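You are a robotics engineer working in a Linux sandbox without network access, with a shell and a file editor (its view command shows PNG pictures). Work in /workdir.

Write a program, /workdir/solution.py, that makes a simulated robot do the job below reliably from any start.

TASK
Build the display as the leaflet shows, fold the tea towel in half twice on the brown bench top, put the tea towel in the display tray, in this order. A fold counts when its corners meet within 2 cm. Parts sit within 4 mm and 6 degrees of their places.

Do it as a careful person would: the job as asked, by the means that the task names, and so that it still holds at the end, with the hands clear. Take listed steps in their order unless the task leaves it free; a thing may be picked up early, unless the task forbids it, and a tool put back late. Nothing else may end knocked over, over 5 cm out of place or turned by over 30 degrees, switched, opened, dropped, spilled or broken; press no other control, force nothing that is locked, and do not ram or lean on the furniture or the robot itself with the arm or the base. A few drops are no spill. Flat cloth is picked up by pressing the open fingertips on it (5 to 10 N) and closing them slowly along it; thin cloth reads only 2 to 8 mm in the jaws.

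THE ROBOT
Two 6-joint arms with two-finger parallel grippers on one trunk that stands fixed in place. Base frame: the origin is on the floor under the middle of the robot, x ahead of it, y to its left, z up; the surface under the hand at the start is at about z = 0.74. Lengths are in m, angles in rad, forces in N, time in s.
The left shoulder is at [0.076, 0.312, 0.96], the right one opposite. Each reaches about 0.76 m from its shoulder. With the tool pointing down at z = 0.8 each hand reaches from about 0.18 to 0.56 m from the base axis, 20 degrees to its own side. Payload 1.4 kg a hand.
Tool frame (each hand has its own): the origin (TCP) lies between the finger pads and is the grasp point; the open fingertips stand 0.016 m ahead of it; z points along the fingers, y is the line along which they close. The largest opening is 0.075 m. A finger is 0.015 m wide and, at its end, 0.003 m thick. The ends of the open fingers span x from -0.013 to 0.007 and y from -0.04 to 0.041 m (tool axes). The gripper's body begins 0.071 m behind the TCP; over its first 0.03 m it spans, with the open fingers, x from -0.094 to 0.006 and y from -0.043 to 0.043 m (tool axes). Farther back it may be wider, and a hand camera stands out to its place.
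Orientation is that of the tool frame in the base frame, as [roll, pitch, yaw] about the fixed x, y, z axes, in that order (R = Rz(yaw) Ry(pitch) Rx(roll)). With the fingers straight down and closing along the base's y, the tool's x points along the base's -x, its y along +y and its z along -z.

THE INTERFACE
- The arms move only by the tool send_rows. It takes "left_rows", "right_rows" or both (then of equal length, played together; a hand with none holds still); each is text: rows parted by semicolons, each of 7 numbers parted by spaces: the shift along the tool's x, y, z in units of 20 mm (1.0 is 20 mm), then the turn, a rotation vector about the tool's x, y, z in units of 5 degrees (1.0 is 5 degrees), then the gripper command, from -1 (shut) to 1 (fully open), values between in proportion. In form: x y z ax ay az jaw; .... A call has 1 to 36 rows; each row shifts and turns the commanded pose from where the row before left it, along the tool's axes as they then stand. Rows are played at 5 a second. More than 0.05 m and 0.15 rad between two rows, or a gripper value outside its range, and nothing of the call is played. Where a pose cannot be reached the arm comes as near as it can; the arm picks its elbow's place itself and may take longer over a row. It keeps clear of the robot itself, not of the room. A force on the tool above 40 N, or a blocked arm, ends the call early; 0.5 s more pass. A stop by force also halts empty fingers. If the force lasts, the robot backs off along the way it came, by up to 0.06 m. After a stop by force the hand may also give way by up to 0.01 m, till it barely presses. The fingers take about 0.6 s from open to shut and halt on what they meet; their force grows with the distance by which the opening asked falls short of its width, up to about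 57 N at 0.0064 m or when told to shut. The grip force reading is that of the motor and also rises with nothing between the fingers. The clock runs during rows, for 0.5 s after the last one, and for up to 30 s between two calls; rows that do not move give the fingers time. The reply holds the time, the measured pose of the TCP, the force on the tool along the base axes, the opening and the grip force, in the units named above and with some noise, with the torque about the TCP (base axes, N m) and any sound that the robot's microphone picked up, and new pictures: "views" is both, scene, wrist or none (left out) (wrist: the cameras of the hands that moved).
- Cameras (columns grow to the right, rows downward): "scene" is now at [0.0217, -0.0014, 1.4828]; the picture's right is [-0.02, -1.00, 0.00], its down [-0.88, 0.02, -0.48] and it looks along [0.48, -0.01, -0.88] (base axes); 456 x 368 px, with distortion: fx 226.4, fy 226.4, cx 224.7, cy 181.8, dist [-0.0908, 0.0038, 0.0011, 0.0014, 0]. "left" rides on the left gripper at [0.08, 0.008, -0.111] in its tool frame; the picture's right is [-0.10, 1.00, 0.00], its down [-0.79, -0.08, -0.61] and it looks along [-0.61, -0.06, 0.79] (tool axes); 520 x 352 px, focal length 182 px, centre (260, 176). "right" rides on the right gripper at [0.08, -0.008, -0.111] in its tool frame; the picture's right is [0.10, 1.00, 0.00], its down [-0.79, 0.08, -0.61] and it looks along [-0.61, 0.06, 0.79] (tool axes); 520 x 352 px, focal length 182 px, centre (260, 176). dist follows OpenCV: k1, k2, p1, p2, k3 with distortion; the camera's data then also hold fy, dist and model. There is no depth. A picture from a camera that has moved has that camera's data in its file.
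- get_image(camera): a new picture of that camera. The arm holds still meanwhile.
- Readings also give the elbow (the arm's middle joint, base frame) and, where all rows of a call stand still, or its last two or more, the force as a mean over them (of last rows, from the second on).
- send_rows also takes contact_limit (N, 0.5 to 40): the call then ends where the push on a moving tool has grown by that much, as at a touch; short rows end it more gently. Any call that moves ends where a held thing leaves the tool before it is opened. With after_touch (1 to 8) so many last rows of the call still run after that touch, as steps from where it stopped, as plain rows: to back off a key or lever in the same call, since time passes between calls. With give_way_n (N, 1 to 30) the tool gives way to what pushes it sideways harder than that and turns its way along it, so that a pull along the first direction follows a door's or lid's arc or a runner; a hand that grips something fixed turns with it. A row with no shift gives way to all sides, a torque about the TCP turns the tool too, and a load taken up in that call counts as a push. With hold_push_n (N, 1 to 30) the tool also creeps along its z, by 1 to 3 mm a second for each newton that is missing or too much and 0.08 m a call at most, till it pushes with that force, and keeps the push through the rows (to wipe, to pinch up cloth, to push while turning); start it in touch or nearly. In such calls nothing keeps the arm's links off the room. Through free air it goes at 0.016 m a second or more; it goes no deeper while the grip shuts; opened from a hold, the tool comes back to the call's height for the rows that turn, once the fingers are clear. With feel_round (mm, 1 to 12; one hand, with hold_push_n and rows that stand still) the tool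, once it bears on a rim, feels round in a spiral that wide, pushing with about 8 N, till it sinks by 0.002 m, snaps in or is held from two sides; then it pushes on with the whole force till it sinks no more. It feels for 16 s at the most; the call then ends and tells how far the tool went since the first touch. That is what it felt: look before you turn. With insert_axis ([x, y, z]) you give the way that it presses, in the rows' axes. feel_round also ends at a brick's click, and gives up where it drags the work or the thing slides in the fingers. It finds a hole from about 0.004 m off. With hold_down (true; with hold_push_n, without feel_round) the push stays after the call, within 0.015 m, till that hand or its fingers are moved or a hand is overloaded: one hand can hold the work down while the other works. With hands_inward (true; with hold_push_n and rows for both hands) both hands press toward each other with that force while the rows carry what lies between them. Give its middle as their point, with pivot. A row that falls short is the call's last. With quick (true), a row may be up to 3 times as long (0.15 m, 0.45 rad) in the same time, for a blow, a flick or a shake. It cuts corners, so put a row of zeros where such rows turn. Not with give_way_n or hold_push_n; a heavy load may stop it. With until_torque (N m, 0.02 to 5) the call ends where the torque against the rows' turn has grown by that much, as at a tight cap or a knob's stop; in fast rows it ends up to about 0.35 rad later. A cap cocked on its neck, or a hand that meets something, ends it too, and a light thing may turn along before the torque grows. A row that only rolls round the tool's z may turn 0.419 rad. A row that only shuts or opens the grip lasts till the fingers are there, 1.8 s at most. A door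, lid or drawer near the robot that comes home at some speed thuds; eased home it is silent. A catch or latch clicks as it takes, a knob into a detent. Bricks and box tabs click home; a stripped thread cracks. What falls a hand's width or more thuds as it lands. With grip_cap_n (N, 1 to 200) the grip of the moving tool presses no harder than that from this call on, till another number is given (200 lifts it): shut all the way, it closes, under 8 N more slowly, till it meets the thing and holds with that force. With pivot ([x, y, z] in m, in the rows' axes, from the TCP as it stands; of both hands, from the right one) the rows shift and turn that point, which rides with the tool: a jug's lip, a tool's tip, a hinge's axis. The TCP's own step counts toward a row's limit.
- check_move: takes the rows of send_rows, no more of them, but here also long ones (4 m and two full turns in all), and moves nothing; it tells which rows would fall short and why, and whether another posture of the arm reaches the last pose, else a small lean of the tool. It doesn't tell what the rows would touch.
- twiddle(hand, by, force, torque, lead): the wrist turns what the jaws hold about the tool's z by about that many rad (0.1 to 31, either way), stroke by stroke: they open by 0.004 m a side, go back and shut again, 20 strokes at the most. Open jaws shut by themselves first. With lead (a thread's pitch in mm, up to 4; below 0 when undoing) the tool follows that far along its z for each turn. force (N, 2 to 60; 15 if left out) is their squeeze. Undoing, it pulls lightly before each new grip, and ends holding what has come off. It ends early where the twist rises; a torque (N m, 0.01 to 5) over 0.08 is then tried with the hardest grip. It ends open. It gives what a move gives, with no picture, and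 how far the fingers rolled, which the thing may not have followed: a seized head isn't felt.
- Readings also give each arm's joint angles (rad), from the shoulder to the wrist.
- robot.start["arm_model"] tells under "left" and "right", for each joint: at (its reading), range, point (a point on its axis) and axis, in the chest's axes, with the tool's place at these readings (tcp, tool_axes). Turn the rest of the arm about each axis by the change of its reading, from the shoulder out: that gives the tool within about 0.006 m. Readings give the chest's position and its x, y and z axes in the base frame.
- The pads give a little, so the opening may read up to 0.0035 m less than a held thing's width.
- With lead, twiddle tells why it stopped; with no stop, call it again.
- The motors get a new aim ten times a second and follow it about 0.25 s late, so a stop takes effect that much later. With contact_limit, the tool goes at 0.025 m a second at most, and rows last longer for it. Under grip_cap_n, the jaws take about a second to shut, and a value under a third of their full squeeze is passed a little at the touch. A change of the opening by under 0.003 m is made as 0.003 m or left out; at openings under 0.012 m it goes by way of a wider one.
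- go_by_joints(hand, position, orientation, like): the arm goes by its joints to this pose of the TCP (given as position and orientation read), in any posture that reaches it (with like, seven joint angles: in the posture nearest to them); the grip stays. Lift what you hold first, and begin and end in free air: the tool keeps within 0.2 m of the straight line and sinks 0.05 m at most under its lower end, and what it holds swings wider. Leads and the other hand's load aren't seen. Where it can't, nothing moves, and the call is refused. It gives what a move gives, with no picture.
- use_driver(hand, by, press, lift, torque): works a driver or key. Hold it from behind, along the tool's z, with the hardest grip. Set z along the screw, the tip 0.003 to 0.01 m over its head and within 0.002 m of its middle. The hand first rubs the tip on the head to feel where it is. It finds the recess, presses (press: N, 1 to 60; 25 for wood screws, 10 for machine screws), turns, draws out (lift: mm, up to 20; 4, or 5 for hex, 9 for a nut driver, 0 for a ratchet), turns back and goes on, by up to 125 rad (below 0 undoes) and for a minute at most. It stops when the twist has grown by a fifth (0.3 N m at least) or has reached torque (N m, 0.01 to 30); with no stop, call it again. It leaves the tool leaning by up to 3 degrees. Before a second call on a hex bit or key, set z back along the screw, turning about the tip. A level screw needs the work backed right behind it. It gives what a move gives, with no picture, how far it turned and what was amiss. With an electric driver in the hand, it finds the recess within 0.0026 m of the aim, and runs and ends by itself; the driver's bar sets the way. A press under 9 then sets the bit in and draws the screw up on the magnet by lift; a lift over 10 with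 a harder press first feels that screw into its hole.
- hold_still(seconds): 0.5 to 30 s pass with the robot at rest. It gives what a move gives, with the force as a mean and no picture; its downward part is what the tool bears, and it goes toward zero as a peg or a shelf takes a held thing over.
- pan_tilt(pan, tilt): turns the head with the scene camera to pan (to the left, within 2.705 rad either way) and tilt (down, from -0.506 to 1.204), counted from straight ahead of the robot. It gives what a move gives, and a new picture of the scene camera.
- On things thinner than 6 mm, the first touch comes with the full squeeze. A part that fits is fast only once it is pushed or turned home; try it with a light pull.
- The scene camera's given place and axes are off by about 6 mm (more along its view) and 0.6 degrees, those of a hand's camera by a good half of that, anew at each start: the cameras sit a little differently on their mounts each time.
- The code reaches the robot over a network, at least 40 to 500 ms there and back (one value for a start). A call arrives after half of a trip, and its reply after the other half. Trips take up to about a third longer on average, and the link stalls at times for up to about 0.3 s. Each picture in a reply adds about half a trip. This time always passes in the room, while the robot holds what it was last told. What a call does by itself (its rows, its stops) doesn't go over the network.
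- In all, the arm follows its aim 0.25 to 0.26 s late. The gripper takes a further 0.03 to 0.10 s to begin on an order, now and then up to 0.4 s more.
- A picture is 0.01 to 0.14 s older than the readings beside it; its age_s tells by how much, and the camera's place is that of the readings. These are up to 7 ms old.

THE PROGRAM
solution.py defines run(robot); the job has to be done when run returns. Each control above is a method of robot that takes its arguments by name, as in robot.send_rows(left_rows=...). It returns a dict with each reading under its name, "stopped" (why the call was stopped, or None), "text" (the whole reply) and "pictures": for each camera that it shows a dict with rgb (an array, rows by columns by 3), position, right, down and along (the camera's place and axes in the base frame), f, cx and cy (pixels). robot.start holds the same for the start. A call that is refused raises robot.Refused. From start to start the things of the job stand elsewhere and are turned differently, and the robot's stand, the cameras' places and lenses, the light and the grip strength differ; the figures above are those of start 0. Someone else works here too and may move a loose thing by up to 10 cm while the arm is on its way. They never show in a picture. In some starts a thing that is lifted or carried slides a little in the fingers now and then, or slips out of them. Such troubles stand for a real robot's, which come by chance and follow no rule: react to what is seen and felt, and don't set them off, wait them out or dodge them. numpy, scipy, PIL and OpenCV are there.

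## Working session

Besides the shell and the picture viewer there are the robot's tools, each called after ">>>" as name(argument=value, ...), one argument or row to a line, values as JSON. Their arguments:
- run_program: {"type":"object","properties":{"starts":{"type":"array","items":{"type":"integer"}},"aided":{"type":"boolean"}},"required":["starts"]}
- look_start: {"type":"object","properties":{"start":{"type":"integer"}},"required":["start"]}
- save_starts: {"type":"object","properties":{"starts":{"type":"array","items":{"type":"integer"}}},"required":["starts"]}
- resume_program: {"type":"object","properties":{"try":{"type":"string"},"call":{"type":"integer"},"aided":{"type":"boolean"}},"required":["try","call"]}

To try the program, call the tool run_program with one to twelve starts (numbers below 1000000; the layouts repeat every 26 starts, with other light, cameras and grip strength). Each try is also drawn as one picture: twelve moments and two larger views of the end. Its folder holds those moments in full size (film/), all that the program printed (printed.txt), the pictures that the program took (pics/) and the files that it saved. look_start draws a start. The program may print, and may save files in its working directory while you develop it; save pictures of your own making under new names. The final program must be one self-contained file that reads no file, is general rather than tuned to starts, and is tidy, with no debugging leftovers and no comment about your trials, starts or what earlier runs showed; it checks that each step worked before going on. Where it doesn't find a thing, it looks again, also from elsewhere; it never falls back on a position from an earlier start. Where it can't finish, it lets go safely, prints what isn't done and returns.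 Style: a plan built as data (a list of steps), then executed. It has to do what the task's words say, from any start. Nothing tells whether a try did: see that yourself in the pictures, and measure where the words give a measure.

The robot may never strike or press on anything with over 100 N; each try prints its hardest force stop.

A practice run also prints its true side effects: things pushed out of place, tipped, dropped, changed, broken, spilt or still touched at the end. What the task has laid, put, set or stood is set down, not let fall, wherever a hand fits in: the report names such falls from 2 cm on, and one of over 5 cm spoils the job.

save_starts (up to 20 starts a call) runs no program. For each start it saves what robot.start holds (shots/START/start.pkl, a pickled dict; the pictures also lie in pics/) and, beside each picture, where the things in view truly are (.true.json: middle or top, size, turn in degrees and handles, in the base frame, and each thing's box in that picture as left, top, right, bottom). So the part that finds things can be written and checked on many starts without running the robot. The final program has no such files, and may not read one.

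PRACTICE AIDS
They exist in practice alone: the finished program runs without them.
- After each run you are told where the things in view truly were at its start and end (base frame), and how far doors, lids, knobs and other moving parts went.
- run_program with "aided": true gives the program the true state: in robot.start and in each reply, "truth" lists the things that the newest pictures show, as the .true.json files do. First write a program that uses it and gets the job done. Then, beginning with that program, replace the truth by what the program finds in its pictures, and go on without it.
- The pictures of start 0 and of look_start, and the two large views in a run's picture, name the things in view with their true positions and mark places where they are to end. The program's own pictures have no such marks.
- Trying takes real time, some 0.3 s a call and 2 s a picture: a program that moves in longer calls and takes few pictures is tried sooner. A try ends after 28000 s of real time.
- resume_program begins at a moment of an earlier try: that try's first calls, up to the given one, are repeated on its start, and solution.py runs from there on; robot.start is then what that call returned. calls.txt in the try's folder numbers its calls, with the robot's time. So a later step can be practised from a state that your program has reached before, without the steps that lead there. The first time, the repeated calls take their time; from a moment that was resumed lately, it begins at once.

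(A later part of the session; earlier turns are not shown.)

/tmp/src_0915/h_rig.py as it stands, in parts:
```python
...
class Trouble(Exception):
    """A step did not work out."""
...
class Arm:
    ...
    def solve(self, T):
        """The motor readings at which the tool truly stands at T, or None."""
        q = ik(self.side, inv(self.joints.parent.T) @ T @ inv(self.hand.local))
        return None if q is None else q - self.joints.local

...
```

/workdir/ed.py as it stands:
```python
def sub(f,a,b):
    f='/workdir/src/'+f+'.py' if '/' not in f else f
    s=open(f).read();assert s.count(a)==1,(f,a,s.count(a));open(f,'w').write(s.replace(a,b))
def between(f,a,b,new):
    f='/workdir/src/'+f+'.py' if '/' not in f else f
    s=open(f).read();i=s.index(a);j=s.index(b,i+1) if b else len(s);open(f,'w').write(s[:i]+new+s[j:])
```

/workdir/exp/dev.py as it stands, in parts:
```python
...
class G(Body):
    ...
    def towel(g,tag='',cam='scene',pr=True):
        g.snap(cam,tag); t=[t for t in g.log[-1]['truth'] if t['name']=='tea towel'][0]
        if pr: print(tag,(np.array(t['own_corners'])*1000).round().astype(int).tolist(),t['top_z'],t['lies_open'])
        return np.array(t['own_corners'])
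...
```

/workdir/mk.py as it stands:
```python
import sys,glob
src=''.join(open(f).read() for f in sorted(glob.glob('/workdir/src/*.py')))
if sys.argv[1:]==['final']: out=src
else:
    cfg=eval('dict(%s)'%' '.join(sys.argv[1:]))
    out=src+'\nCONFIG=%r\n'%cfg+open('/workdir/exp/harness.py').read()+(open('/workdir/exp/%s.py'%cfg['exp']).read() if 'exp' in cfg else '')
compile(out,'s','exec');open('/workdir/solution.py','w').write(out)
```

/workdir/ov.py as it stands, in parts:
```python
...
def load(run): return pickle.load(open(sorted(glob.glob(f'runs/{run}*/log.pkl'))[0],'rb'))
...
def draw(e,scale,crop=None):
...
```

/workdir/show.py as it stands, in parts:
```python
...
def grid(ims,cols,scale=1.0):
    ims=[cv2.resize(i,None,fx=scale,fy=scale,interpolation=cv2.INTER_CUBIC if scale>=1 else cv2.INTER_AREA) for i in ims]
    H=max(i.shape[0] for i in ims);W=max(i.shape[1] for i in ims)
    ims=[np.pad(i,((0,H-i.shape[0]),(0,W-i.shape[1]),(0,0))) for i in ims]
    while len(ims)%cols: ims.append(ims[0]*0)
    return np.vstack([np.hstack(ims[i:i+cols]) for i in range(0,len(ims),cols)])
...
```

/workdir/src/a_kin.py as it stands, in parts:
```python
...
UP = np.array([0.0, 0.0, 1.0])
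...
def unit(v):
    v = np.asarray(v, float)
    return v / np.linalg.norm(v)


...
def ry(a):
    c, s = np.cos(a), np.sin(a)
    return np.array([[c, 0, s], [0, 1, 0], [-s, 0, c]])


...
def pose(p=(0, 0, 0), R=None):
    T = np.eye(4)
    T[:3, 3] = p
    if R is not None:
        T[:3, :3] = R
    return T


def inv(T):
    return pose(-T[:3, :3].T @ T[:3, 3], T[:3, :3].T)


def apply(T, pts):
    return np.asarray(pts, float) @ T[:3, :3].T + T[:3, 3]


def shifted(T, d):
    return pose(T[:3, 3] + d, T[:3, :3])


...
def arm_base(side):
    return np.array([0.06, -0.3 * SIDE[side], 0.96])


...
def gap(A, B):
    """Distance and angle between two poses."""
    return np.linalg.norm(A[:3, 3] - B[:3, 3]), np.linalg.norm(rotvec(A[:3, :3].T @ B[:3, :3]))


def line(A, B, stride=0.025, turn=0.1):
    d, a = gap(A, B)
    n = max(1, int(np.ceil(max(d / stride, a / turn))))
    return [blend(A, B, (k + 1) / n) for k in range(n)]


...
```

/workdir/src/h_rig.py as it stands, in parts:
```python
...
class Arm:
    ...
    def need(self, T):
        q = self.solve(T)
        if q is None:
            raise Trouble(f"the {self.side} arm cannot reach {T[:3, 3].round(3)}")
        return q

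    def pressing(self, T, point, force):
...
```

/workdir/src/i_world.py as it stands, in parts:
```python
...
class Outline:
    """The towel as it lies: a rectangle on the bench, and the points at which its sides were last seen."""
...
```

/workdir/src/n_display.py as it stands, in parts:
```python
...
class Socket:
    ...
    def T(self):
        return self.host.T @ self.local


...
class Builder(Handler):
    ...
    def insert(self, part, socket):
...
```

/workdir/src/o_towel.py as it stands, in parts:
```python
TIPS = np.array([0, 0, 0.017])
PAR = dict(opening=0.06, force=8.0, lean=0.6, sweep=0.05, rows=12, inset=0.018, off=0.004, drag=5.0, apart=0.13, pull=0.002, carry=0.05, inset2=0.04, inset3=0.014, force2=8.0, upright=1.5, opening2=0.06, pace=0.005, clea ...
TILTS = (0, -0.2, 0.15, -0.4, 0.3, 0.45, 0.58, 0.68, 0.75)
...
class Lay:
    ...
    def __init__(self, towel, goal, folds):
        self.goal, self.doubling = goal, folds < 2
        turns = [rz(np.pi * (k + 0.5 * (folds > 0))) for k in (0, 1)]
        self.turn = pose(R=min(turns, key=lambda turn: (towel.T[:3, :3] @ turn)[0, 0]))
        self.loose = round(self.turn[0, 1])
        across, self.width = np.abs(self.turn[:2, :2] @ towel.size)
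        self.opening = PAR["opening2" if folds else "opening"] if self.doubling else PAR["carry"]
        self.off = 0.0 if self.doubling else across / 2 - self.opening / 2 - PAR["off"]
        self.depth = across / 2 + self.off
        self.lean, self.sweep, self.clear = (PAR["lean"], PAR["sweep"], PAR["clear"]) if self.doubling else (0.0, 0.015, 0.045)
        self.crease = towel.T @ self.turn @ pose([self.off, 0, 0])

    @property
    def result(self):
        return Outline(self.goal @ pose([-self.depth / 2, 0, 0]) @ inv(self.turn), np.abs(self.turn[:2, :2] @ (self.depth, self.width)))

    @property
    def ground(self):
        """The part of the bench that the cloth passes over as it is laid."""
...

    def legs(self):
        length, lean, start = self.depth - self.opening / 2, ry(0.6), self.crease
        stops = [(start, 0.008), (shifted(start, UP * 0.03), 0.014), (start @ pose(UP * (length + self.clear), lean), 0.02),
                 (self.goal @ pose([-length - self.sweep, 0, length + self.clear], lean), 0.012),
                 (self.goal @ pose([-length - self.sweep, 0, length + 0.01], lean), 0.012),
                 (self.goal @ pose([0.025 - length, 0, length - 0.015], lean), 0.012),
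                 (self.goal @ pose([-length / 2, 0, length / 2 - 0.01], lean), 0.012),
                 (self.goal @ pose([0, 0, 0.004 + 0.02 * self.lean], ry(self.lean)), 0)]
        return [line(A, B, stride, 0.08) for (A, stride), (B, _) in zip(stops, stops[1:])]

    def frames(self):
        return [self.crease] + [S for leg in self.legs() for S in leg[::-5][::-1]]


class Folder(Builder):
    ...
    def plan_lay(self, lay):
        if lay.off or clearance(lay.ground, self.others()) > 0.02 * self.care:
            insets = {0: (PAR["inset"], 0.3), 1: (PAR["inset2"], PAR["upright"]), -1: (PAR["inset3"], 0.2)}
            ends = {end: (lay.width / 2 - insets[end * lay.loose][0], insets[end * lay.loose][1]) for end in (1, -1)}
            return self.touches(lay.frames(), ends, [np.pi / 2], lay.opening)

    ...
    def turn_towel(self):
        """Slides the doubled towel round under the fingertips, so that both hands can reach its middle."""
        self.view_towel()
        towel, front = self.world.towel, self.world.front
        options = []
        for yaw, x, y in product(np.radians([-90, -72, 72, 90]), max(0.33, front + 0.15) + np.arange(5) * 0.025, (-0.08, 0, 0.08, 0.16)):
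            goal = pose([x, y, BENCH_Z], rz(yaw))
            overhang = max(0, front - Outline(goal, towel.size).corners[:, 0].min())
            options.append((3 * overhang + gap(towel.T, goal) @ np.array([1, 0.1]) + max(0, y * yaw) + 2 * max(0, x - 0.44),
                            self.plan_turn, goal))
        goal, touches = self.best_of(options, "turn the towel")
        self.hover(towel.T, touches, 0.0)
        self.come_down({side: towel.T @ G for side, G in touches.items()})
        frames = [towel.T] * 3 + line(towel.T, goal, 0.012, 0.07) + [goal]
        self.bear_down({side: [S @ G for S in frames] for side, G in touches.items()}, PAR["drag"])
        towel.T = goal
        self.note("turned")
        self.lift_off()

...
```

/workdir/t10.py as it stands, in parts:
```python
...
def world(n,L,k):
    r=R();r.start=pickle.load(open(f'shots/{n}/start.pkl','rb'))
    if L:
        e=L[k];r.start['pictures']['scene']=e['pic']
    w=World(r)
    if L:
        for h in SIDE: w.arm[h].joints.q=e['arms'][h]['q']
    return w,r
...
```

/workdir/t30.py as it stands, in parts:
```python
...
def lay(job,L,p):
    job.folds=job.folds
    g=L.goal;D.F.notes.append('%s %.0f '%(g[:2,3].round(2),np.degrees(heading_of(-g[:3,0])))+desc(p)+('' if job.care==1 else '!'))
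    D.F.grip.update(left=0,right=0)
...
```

```bash
cd /workdir && cat > t40.py <<'EOF'
from ov import *
os.environ['RAW']='1'
ims=[]
for r in sys.argv[1:]:
    L=[e for e in load(r) if e['notes'] and isinstance(e['notes'][-1],tuple) and e['notes'][-1][0]>=1]
    k=max(i for i,e in enumerate(L) if e['notes'][-1][1]=='down' and e['cam']=='left' and (i<2 or L[i-1]['notes'][-1][1]!='down'));L=L[k:]
    for e in L:
        f,tag,cr,go=e['notes'][-1];F=inv(cr if tag in ('down','shut',0,1) else go)
        t=[t for t in e['truth'] if t['name']=='tea towel'][0]
        if e['cam']=='left' and tag in ('down','shut',1,2,4,5,6,'off'): print(r[4:],'%5s'%tag,*[(apply(F@T,TIPS)*1000).round().astype(int) for h,(T,w) in e['tools'].items()],'|',*(apply(F,t['own_corners'])*1000).astype(int))
    pick=lambda tag,cam:[e for e in L if e['notes'][-1][1]==tag and e['cam']==cam][0]
    ims+=[draw(pick(t,c),0.95,(120,100,400,310)) for t,c in (('down','right'),('shut','right'),('shut','left'),(2,'left'),(5,'left'),(6,'left'))]
cv2.imwrite('v/a.png',grid(ims,6,1))
EOF
python3 t40.py 032_start28 032_start80 032_start106 032_start132
```

```text
start28  down [  2 -58   4] [ 3 71  1] | [-230  -85    1] [-223  -88    7] [222 -68   3] [217 -67   1]
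start28  shut [ -2 -59   4] [-1 72  2] | [-207  -77    1] [-195  -82    7] [ 173 -109    1] [200 -76   2]
start28     1 [  3 -59 231] [  3  72 233] | [-18 -79  22] [-27 -90  45] [ 10 -83  42] [ 12 -42  13]
start28     2 [-238  -62  228] [-237   70  231] | [-253  -85   21] [-265  -98   44] [-213  -90   41] [-214  -48   13]
start28     4 [-164  -58  177] [-162   71  174] | [-251  -87    1] [-231 -100    7] [-178  -92    1] [-215  -45    1]
start28     5 [-91 -59  84] [-91  71  85] | [-250  -86    1] [-228  -98    5] [-178  -91    1] [-214  -44    1]
start28     6 [  2 -56  16] [ 3 72 20] | [-207  -57    1] [-188  -72    6] [-148  -77    1] [-164  -21    1]
start28   off [ 27 -68  58] [26 99 54] | [-208  -57    1] [-188  -72    6] [-148  -77    1] [-164  -21    1]
start80  down [  2 -57   4] [ 0 71  3] | [-206  -50    1] [-199  -54    7] [215 -91   3] [220 -73   1]
start80  shut [  0 -56   4] [-8 71  3] | [-182  -53    1] [-175  -57    7] [ 180 -115    3] [ 178 -100    1]
start80     1 [  7 -55 203] [  3  71 215] | [  3 -55   8] [-24 -49  15] [ 22 -89   7] [ 13 -69   7]
start80     2 [-219  -59  205] [-217   69  212] | [-220  -65   11] [-249  -62   19] [-213  -95   11] [-217  -77   12]
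start80     4 [-144  -56  154] [-145   71  157] | [-234  -70    1] [-240  -68    4] [-206  -91    1] [-224  -63    1]
start80     5 [-80 -57  72] [-83  72  80] | [-234  -69    2] [-238  -67    5] [-202  -92    1] [-223  -63    1]
start80     6 [  4 -57  16] [ 5 74 18] | [-188  -60    2] [-188  -57    8] [-170  -92    1] [-182  -60    1]
start80   off [ 33 -72  54] [ 28 105  53] | [-187  -61    2] [-187  -58    8] [-170  -92    1] [-182  -60    1]
start106  down [  1 -58   6] [ 2 72  2] | [-228  -88    1] [-210  -95    7] [218 -62   3] [214 -63   1]
start106  shut [ -1 -58   5] [ 2 74  2] | [-199  -99    1] [-183 -104    7] [205 -70   3] [201 -69   1]
start106     1 [  4 -58 229] [  2  71 237] | [  9 -75  16] [-28 -88  45] [ 14 -25  20] [ 13 -16  14]
start106     2 [-239  -61  229] [-237   72  233] | [-225  -81   16] [-253  -97   46] [-223  -35   17] [-225  -25   13]
start106     4 [-162  -60  172] [-163   71  178] | [-205  -74    1] [-246  -89    7] [-212  -30    1] [-216  -12    1]
start106     5 [-91 -60  84] [-93  71  89] | [-219  -76    1] [-237  -85    6] [-214  -26    1] [-222   -3    1]
start106     6 [ -8 -59  17] [ 0 67 18] | [-215  -79    1] [-196  -89    7] [-193  -17    1] [-195    4    2]
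start106   off [ 17 -74  56] [12 95 57] | [-210  -84    1] [-190  -93    7] [-192  -17    1] [-194    3    2]
start132  down [  0 -64   4] [ 2 72  2] | [-228  -89    1] [-223  -93    7] [232 -52   3] [227 -52   1]
start132  shut [ -3 -63   5] [11 69  2] | [-204  -67    1] [-191  -73    7] [ 166 -111    1] [203 -63   2]
start132     1 [  3 -62 230] [  5  70 235] | [-37 -62  24] [-40 -74  44] [  9 -63  35] [ 14 -20  13]
start132     2 [-245  -65  236] [-240   68  238] | [-275  -72   28] [-281  -86   51] [-234  -74   39] [-224  -35   19]
start132     4 [-167  -62  174] [-166   71  181] | [-251  -70    1] [-234  -77    3] [-197  -63    1] [-208  -18    1]
start132     5 [-93 -63  83] [-92  70  90] | [-251  -68    1] [-234  -76    6] [-196  -64    1] [-205  -19    1]
start132     6 [ -8 -61  15] [ 1 69 15] | [-209  -78    1] [-193  -85    6] [-164  -72    1] [-170  -14    1]
start132   off [ 15 -77  52] [14 99 51] | [-208  -79    1] [-190  -86    6] [-163  -73    1] [-169  -14    1]
```

View /workdir/v/a.png

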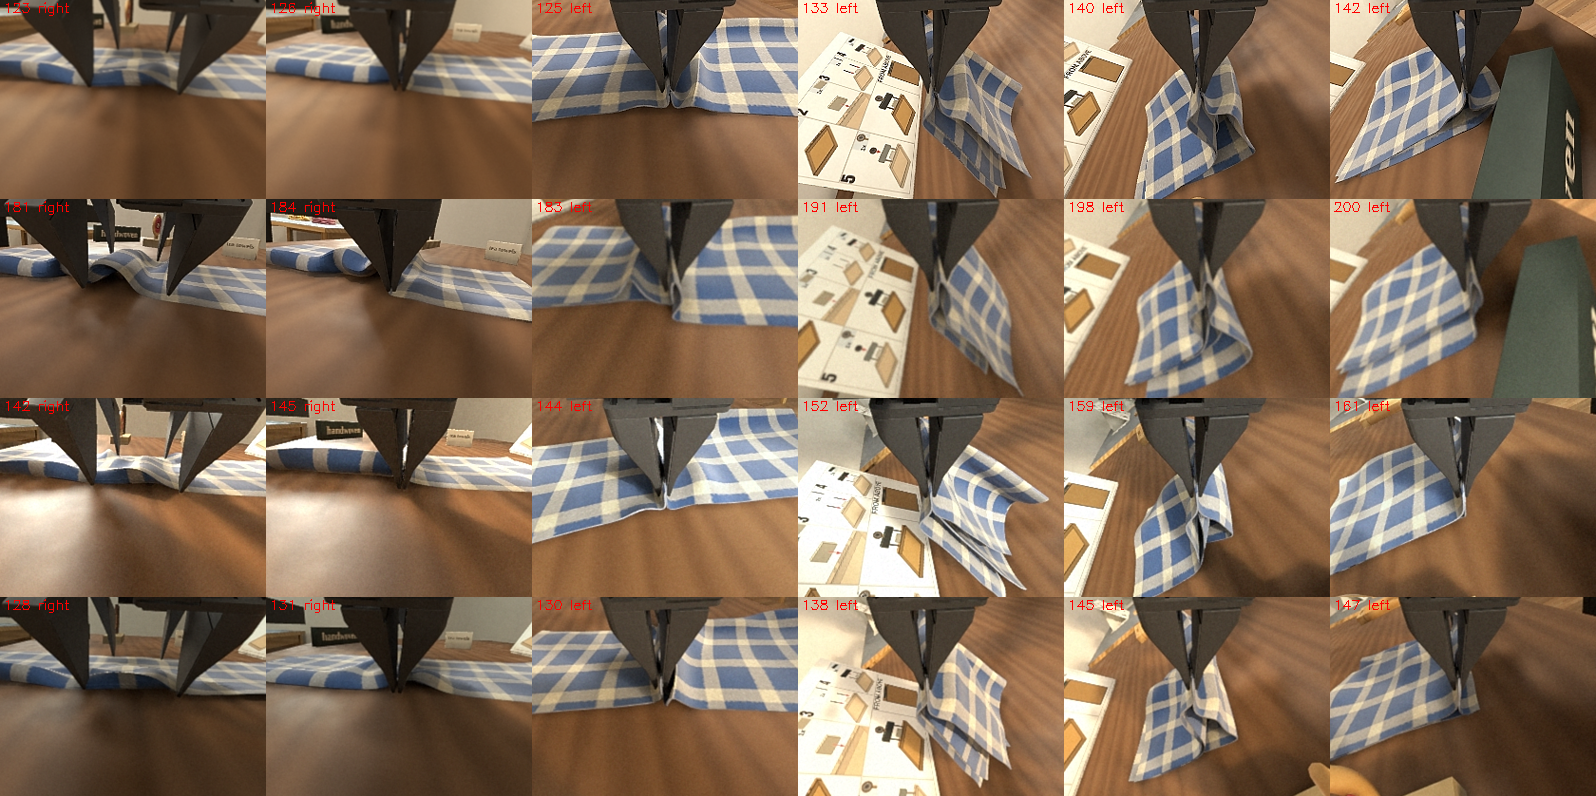

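```bash
cd /workdir && cat > /tmp/e.py <<'EOF'
import sys;sys.path.insert(0,'/workdir')
from ed import *
f='o_towel'
between(f,'    def legs','    def frames','''    def legs(self):
        length, lean, start = self.depth - self.opening / 2, ry(PAR["swing"]), self.crease
        run = length + self.sweep
        stops = [(start, 0.008), (shifted(start, UP * 0.03), 0.014), (start @ pose(UP * (length + self.clear), lean), 0.02),
                 (self.goal @ pose([-run, 0, length + self.clear], lean), 0.012),
                 (self.goal @ pose([0.02 - run, 0, length + 0.012], lean), 0.012),
                 (self.goal @ pose([0.055 - length, 0, length - 0.03], lean), 0.012),
                 (self.goal @ pose([-0.03, 0, 0.05], lean), 0.012),
                 (self.goal @ pose([0, 0, 0.004 + 0.02 * self.lean], ry(self.lean)), 0)]
        return [line(A, B, stride, 0.08) for (A, stride), (B, _) in zip(stops, stops[1:])]

''')
sub(f,'clear=0.04,','clear=0.04, swing=0.6,')
sub(f,'''        self.crease = towel.T @ self.turn @ pose([self.off, 0, 0])
''','''        self.crease = towel.T @ self.turn @ pose([self.off, 0, 0])
        self.ends = {end: self.width / 2 for end in (1, -1)}
        for points in towel.seen:
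            x, y, _ = apply(inv(self.crease), points).T
            near = y[(np.abs(x) < 0.04) & (np.abs(y) > 0.35 * self.width)]
            if len(near) > 4:
                self.ends[np.sign(near[0])] = np.median(np.abs(near))
''')
sub(f,'ends = {end: (lay.width / 2 - insets','ends = {end: (lay.ends[end] - insets')
sub(f,'inset2=0.04, inset3=0.014','inset2=0.028, inset3=0.024')
sub(f,'opening2=0.06','opening2=0.075')
sub(f,'''max(0.33, front + 0.15) + np.arange(5) * 0.025, (-0.08, 0, 0.08, 0.16)''','''max(0.33, front + 0.15) + np.arange(5) * 0.025, (-0.08, -0.04, 0, 0.04, 0.08)''')
sub(f,'''3 * overhang + gap(towel.T, goal) @ np.array([1, 0.1]) + max(0, y * yaw) + 2 * max(0, x - 0.44),''',
 '''2 * overhang + gap(towel.T, goal) @ np.array([0.5, 0.1]) + 2 * abs(y) + 4 * max(0, x - 0.43),''')
sub(f,'''        towel.T = goal
''','''        self.world.towel = Outline(goal, towel.size)
''')
f='h_rig'
sub(f,'''        q = self.solve(T)
        if q is None:
            raise Trouble(f"the {self.side} arm cannot reach {T[:3, 3].round(3)}")
        return q
''','''        """The motor readings for a pose, or for one a little nearer where the arm is too short."""
        for nearer in np.arange(0, 0.025, 0.002):
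            q = self.solve(shifted(T, unit(arm_base(self.side) - T[:3, 3]) * nearer))
            if q is not None:
                return q
        raise Trouble(f"the {self.side} arm cannot reach {T[:3, 3].round(3)}")
''')
EOF
python3 /tmp/e.py;  export OMP_NUM_THREADS=1; timeout 500 python3 t30.py 0 2 5 7| cut -c1-300
python3 mk.py "exp='cloth1',verbose=0,acts='',par=[dict(force2=f,opening2=o,swing=l) for f,o,l in ((6,.075,.6),(10,.075,.6),(15,.075,.6),(20,.075,.6),(6,.075,.3),(10,.075,.3),(15,.075,.3),(12,.068,.3))]"
```

```text
0 | d | [0.34 0.11] -0 l-23 r0 | [0.43 0.  ] -72 oh7 | [0.34 0.14] -0 l43 r39 | [ 0.42 -0.09] 0 d | [ 0.32 -0.09] -0 l39 r26 4s
2 | d | [ 0.34 -0.09] -0 l0 r-23 | [0.43 0.  ] 72 oh7 | [0.38 0.06] -0 l26 r43 | [ 0.42 -0.17] 0 d | [ 0.32 -0.17] 0 l26 r39 6s
5 | d | [ 0.34 -0.04] -14 l0 r-23 | [0.43 0.  ] -90 oh6 | [0.34 0.1 ] -14 l39 r26 | [ 0.42 -0.18] 0 d | [ 0.32 -0.18] 0 l39 r26 3s
7 | d | [0.34 0.06] -0 l-11 r0 | [0.43 0.  ] -72 oh7 | [0.34 0.14] -0 l43 r39 | [ 0.42 -0.09] 0 d | [ 0.32 -0.09] 0 l39 r26 3s
```

>>> run_program(
  starts=[0,26,52,78,104,130,156,182],
  aided=true,
)

```text
start 0: the program ran to its end; ended at 290 s after 132 calls; force stops 0; side effects: none; picture: runs/033_start0/film.png
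truly, at the start (base frame, m): display tray middle [0.516, -0.34, 0.754], turned -53.0 degrees; sign post middle [0.56, 0.523, 0.799], turned 166.0 degrees; sign post middle [0.549, 0.48, 0.799], turned 166.0 degrees; dark green sign middle [0.363, 0.565, 0.765], turned 139.0 degrees; cream label block middle [0.317, 0.4, 0.763], turned -12.0 degrees; little woven hoop middle [0.534, 0.417, 0.788], turned -104.0 degrees; tea towel middle [0.445, 0.11, 0.741], its own corners [[0.279, -0.123, 0.741], [0.596, -0.127, 0.745], [0.604, 0.335, 0.741], [0.287, 0.338, 0.741]], 100% lying open; brown bench top top [0.63, 0.1, 0.74], turned -90.0 degrees; display tray top [0.506, -0.348, 0.745], turned -53.0 degrees; post block middle [0.546, 0.465, 0.751], turned -104.0 degrees
truly, at the end (base frame, m): display tray middle [0.441, -0.379, 0.754], turned -86.0 degrees; tea towel middle [0.41, 0.116, 0.746], its own corners [[0.538, 0.186, 0.741], [0.519, 0.202, 0.746], [0.513, 0.156, 0.741], [0.512, 0.14, 0.741]], 29% lying open; brown bench top top [0.63, 0.1, 0.74], turned -90.0 degrees
{'force2': 6, 'opening2': 0.075, 'swing': 0.6}
   2.6 2.9   2.6 2.9  75 F1 W9 (-5,-5) (2,-7) top 21 [161 470]
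   4.1 2.9   4.1 2.9  131 F2 W62 (19,-16) (-1,-15) (26,45) (6,46) top 39 [ 92 656]
calls 132 sim 290s real 536s

start 26: the program ran to its end; ended at 331 s after 146 calls; force stops 0; side effects: none; picture: runs/033_start26/film.png
truly, at the start (base frame, m): display tray middle [0.516, -0.34, 0.754], turned -53.0 degrees; sign post middle [0.56, 0.523, 0.799], turned 166.0 degrees; sign post middle [0.549, 0.48, 0.799], turned 166.0 degrees; dark green sign middle [0.363, 0.565, 0.765], turned 139.0 degrees; cream label block middle [0.317, 0.4, 0.763], turned -12.0 degrees; little woven hoop middle [0.534, 0.417, 0.788], turned -104.0 degrees; tea towel middle [0.445, 0.11, 0.741], its own corners [[0.279, -0.123, 0.741], [0.596, -0.127, 0.745], [0.604, 0.335, 0.741], [0.287, 0.338, 0.741]], 100% lying open; brown bench top top [0.63, 0.1, 0.74], turned -90.0 degrees; display tray top [0.506, -0.348, 0.745], turned -53.0 degrees; post block middle [0.546, 0.465, 0.751], turned -104.0 degrees
truly, at the end (base frame, m): display tray middle [0.444, -0.385, 0.754], turned -87.0 degrees; tea towel middle [0.395, 0.103, 0.745], its own corners [[0.514, 0.18, 0.741], [0.492, 0.201, 0.743], [0.489, 0.167, 0.741], [0.49, 0.148, 0.741]], 29% lying open; brown bench top top [0.63, 0.1, 0.74], turned -90.0 degrees
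{'force2': 10, 'opening2': 0.075, 'swing': 0.6}
   2.8 2.8   2.8 2.8  85 F1 W9 (-6,-5) (2,-6) top 21 [159 468]
 [115 left]   3.6 3.2   3.6 3.2  145 F2 W53 (22,-21) (1,-19) (24,32) (3,34) top 32 [ 88 644]
calls 146 sim 331s real 637s

start 52: the program ran to its end; ended at 303 s after 154 calls; force stops 0; side effects: none; picture: runs/033_start52/film.png
truly, at the start (base frame, m): display tray middle [0.516, -0.34, 0.754], turned -53.0 degrees; sign post middle [0.56, 0.523, 0.799], turned 166.0 degrees; sign post middle [0.549, 0.48, 0.799], turned 166.0 degrees; dark green sign middle [0.363, 0.565, 0.765], turned 139.0 degrees; cream label block middle [0.317, 0.4, 0.763], turned -12.0 degrees; little woven hoop middle [0.534, 0.417, 0.788], turned -104.0 degrees; tea towel middle [0.445, 0.11, 0.741], its own corners [[0.279, -0.123, 0.741], [0.596, -0.127, 0.745], [0.604, 0.335, 0.741], [0.287, 0.338, 0.741]], 100% lying open; brown bench top top [0.63, 0.1, 0.74], turned -90.0 degrees; display tray top [0.506, -0.348, 0.745], turned -53.0 degrees; post block middle [0.546, 0.465, 0.751], turned -104.0 degrees
truly, at the end (base frame, m): display tray middle [0.446, -0.405, 0.754], turned -87.0 degrees; tea towel middle [0.424, 0.125, 0.745], its own corners [[0.548, 0.193, 0.741], [0.533, 0.208, 0.745], [0.526, 0.168, 0.741], [0.548, 0.161, 0.741]], 29% lying open; brown bench top top [0.63, 0.1, 0.74], turned -90.0 degrees
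{'force2': 15, 'opening2': 0.075, 'swing': 0.6}
 [70 left] [74 left]   2.2 2.2   2.2 2.2  93 F1 W8 (-5,-3) (1,-5) top 20 [159 466]
 [123 left]   3.7 3.2   3.7 3.2  153 F2 W49 (15,-14) (22,-7) (0,32) (7,39) top 35 [ 80 592]
calls 154 sim 303s real 544s

start 78: the program ran to its end; ended at 303 s after 134 calls; force stops 0; side effects: none; picture: runs/033_start78/film.png
truly, at the start (base frame, m): display tray middle [0.516, -0.34, 0.754], turned -53.0 degrees; sign post middle [0.56, 0.523, 0.799], turned 166.0 degrees; sign post middle [0.549, 0.48, 0.799], turned 166.0 degrees; dark green sign middle [0.363, 0.565, 0.765], turned 139.0 degrees; cream label block middle [0.317, 0.4, 0.763], turned -12.0 degrees; little woven hoop middle [0.534, 0.417, 0.788], turned -104.0 degrees; tea towel middle [0.445, 0.11, 0.741], its own corners [[0.279, -0.123, 0.741], [0.596, -0.127, 0.745], [0.604, 0.335, 0.741], [0.287, 0.338, 0.741]], 100% lying open; brown bench top top [0.63, 0.1, 0.74], turned -90.0 degrees; display tray top [0.506, -0.348, 0.745], turned -53.0 degrees; post block middle [0.546, 0.465, 0.751], turned -104.0 degrees
truly, at the end (base frame, m): display tray middle [0.44, -0.391, 0.754], turned -86.0 degrees; tea towel middle [0.438, 0.051, 0.746], its own corners [[0.521, 0.17, 0.741], [0.502, 0.175, 0.745], [0.52, 0.136, 0.741], [0.533, 0.131, 0.741]], 29% lying open; brown bench top top [0.63, 0.1, 0.74], turned -90.0 degrees
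{'force2': 20, 'opening2': 0.075, 'swing': 0.6}
   2.2 2.2   2.2 2.2  73 F1 W8 (-4,-4) (1,-6) top 21 [159 467]
 [103 left]   3.8 3.5   3.8 3.5  133 F2 W53 (19,-4) (13,-5) (-12,39) (-18,38) top 32 [191 235]
calls 134 sim 302s real 569s

start 104: the program ran to its end; ended at 344 s after 144 calls; force stops 0; side effects: none; picture: runs/033_start104/film.png
truly, at the start (base frame, m): display tray middle [0.516, -0.34, 0.754], turned -53.0 degrees; sign post middle [0.56, 0.523, 0.799], turned 166.0 degrees; sign post middle [0.549, 0.48, 0.799], turned 166.0 degrees; dark green sign middle [0.363, 0.565, 0.765], turned 139.0 degrees; cream label block middle [0.317, 0.4, 0.763], turned -12.0 degrees; little woven hoop middle [0.534, 0.417, 0.788], turned -104.0 degrees; tea towel middle [0.445, 0.11, 0.741], its own corners [[0.279, -0.123, 0.741], [0.596, -0.127, 0.745], [0.604, 0.335, 0.741], [0.287, 0.338, 0.741]], 100% lying open; brown bench top top [0.63, 0.1, 0.74], turned -90.0 degrees; display tray top [0.506, -0.348, 0.745], turned -53.0 degrees; post block middle [0.546, 0.465, 0.751], turned -104.0 degrees
truly, at the end (base frame, m): display tray middle [0.444, -0.388, 0.754], turned -87.0 degrees; tea towel middle [0.38, 0.049, 0.747], its own corners [[0.508, 0.118, 0.741], [0.498, 0.13, 0.745], [0.481, 0.09, 0.741], [0.5, 0.078, 0.741]], 28% lying open; brown bench top top [0.63, 0.1, 0.74], turned -90.0 degrees
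{'force2': 6, 'opening2': 0.075, 'swing': 0.3}
 [68 left]   2.2 2.2   2.2 2.2  87 F1 W8 (-4,-5) (3,-7) top 20 [160 464]
   4.5 3.2   4.3 3.2  143 F2 W52 (10,-12) (19,-11) (8,39) (17,40) top 34 [ 84 600]
calls 144 sim 344s real 618s

start 130: the program ran to its end; ended at 343 s after 132 calls; force stops 0; side effects: none; picture: runs/033_start130/film.png
truly, at the start (base frame, m): display tray middle [0.516, -0.34, 0.754], turned -53.0 degrees; sign post middle [0.56, 0.523, 0.799], turned 166.0 degrees; sign post middle [0.549, 0.48, 0.799], turned 166.0 degrees; dark green sign middle [0.363, 0.565, 0.765], turned 139.0 degrees; cream label block middle [0.317, 0.4, 0.763], turned -12.0 degrees; little woven hoop middle [0.534, 0.417, 0.788], turned -104.0 degrees; tea towel middle [0.445, 0.11, 0.741], its own corners [[0.279, -0.123, 0.741], [0.596, -0.127, 0.745], [0.604, 0.335, 0.741], [0.287, 0.338, 0.741]], 100% lying open; brown bench top top [0.63, 0.1, 0.74], turned -90.0 degrees; display tray top [0.506, -0.348, 0.745], turned -53.0 degrees; post block middle [0.546, 0.465, 0.751], turned -104.0 degrees
truly, at the end (base frame, m): display tray middle [0.452, -0.387, 0.754], turned -86.0 degrees; tea towel middle [0.388, 0.042, 0.747], its own corners [[0.516, 0.132, 0.741], [0.496, 0.141, 0.746], [0.46, 0.077, 0.742], [0.468, 0.076, 0.741]], 29% lying open; brown bench top top [0.63, 0.1, 0.74], turned -90.0 degrees
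{'force2': 10, 'opening2': 0.075, 'swing': 0.3}
 [56 left]   2.3 2.2   2.2 2.2  75 F1 W9 (-6,-5) (3,-5) top 21 [160 464]
   7.8 8.3   3.6 4.3  131 F2 W78 (20,-8) (8,-1) (47,56) (35,63) top 45 [ 84 656]
calls 132 sim 343s real 568s

start 156: the program ran to its end; ended at 319 s after 130 calls; force stops 0; side effects: none; picture: runs/033_start156/film.png
truly, at the start (base frame, m): display tray middle [0.516, -0.34, 0.754], turned -53.0 degrees; sign post middle [0.56, 0.523, 0.799], turned 166.0 degrees; sign post middle [0.549, 0.48, 0.799], turned 166.0 degrees; dark green sign middle [0.363, 0.565, 0.765], turned 139.0 degrees; cream label block middle [0.317, 0.4, 0.763], turned -12.0 degrees; little woven hoop middle [0.534, 0.417, 0.788], turned -104.0 degrees; tea towel middle [0.445, 0.11, 0.741], its own corners [[0.279, -0.123, 0.741], [0.596, -0.127, 0.745], [0.604, 0.335, 0.741], [0.287, 0.338, 0.741]], 100% lying open; brown bench top top [0.63, 0.1, 0.74], turned -90.0 degrees; display tray top [0.506, -0.348, 0.745], turned -53.0 degrees; post block middle [0.546, 0.465, 0.751], turned -104.0 degrees
truly, at the end (base frame, m): display tray middle [0.449, -0.381, 0.754], turned -86.0 degrees; tea towel middle [0.391, 0.071, 0.745], its own corners [[0.514, 0.005, 0.741], [0.487, -0.008, 0.741], [0.514, 0.027, 0.744], [0.518, 0.041, 0.742]], 28% lying open; brown bench top top [0.63, 0.1, 0.74], turned -90.0 degrees
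{'force2': 15, 'opening2': 0.075, 'swing': 0.3}
   2.8 2.8   2.8 2.8  73 F1 W8 (-3,-3) (1,-5) top 21 [161 468]
   3.8 4.2   3.8 3.8  129 F2 W57 (27,13) (4,14) (-4,-36) (-27,-35) top 39 [ 88 660]
calls 130 sim 318s real 588s

start 182: the program ran to its end; ended at 230 s after 94 calls; force stops 0; side effects: none; picture: runs/033_start182/film.png
truly, at the start (base frame, m): display tray middle [0.516, -0.34, 0.754], turned -53.0 degrees; sign post middle [0.56, 0.523, 0.799], turned 166.0 degrees; sign post middle [0.549, 0.48, 0.799], turned 166.0 degrees; dark green sign middle [0.363, 0.565, 0.765], turned 139.0 degrees; cream label block middle [0.317, 0.4, 0.763], turned -12.0 degrees; little woven hoop middle [0.534, 0.417, 0.788], turned -104.0 degrees; tea towel middle [0.445, 0.11, 0.741], its own corners [[0.279, -0.123, 0.741], [0.596, -0.127, 0.745], [0.604, 0.335, 0.741], [0.287, 0.338, 0.741]], 100% lying open; brown bench top top [0.63, 0.1, 0.74], turned -90.0 degrees; display tray top [0.506, -0.348, 0.745], turned -53.0 degrees; post block middle [0.546, 0.465, 0.751], turned -104.0 degrees
truly, at the end (base frame, m): display tray middle [0.457, -0.388, 0.754], turned -86.0 degrees; sign post middle [0.549, 0.48, 0.799], turned 166.0 degrees; cream label block middle [0.317, 0.4, 0.763], turned -12.0 degrees; little woven hoop middle [0.534, 0.417, 0.788], turned -104.0 degrees; tea towel middle [0.433, -0.001, 0.742], its own corners [[0.677, -0.035, 0.741], [0.674, -0.028, 0.747], [0.253, 0.154, 0.742], [0.26, 0.154, 0.741]], 53% lying open; brown bench top top [0.63, 0.1, 0.74], turned -90.0 degrees; post block middle [0.546, 0.465, 0.751], turned -104.0 degrees
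{'force2': 12, 'opening2': 0.068, 'swing': 0.3}
 [58 left]   2.6 2.3   2.6 2.3  77 F1 W9 (-6,-5) (2,-7) top 20 [161 465]
  13 no way to fold the towel
calls 94 sim 230s real 329s
```

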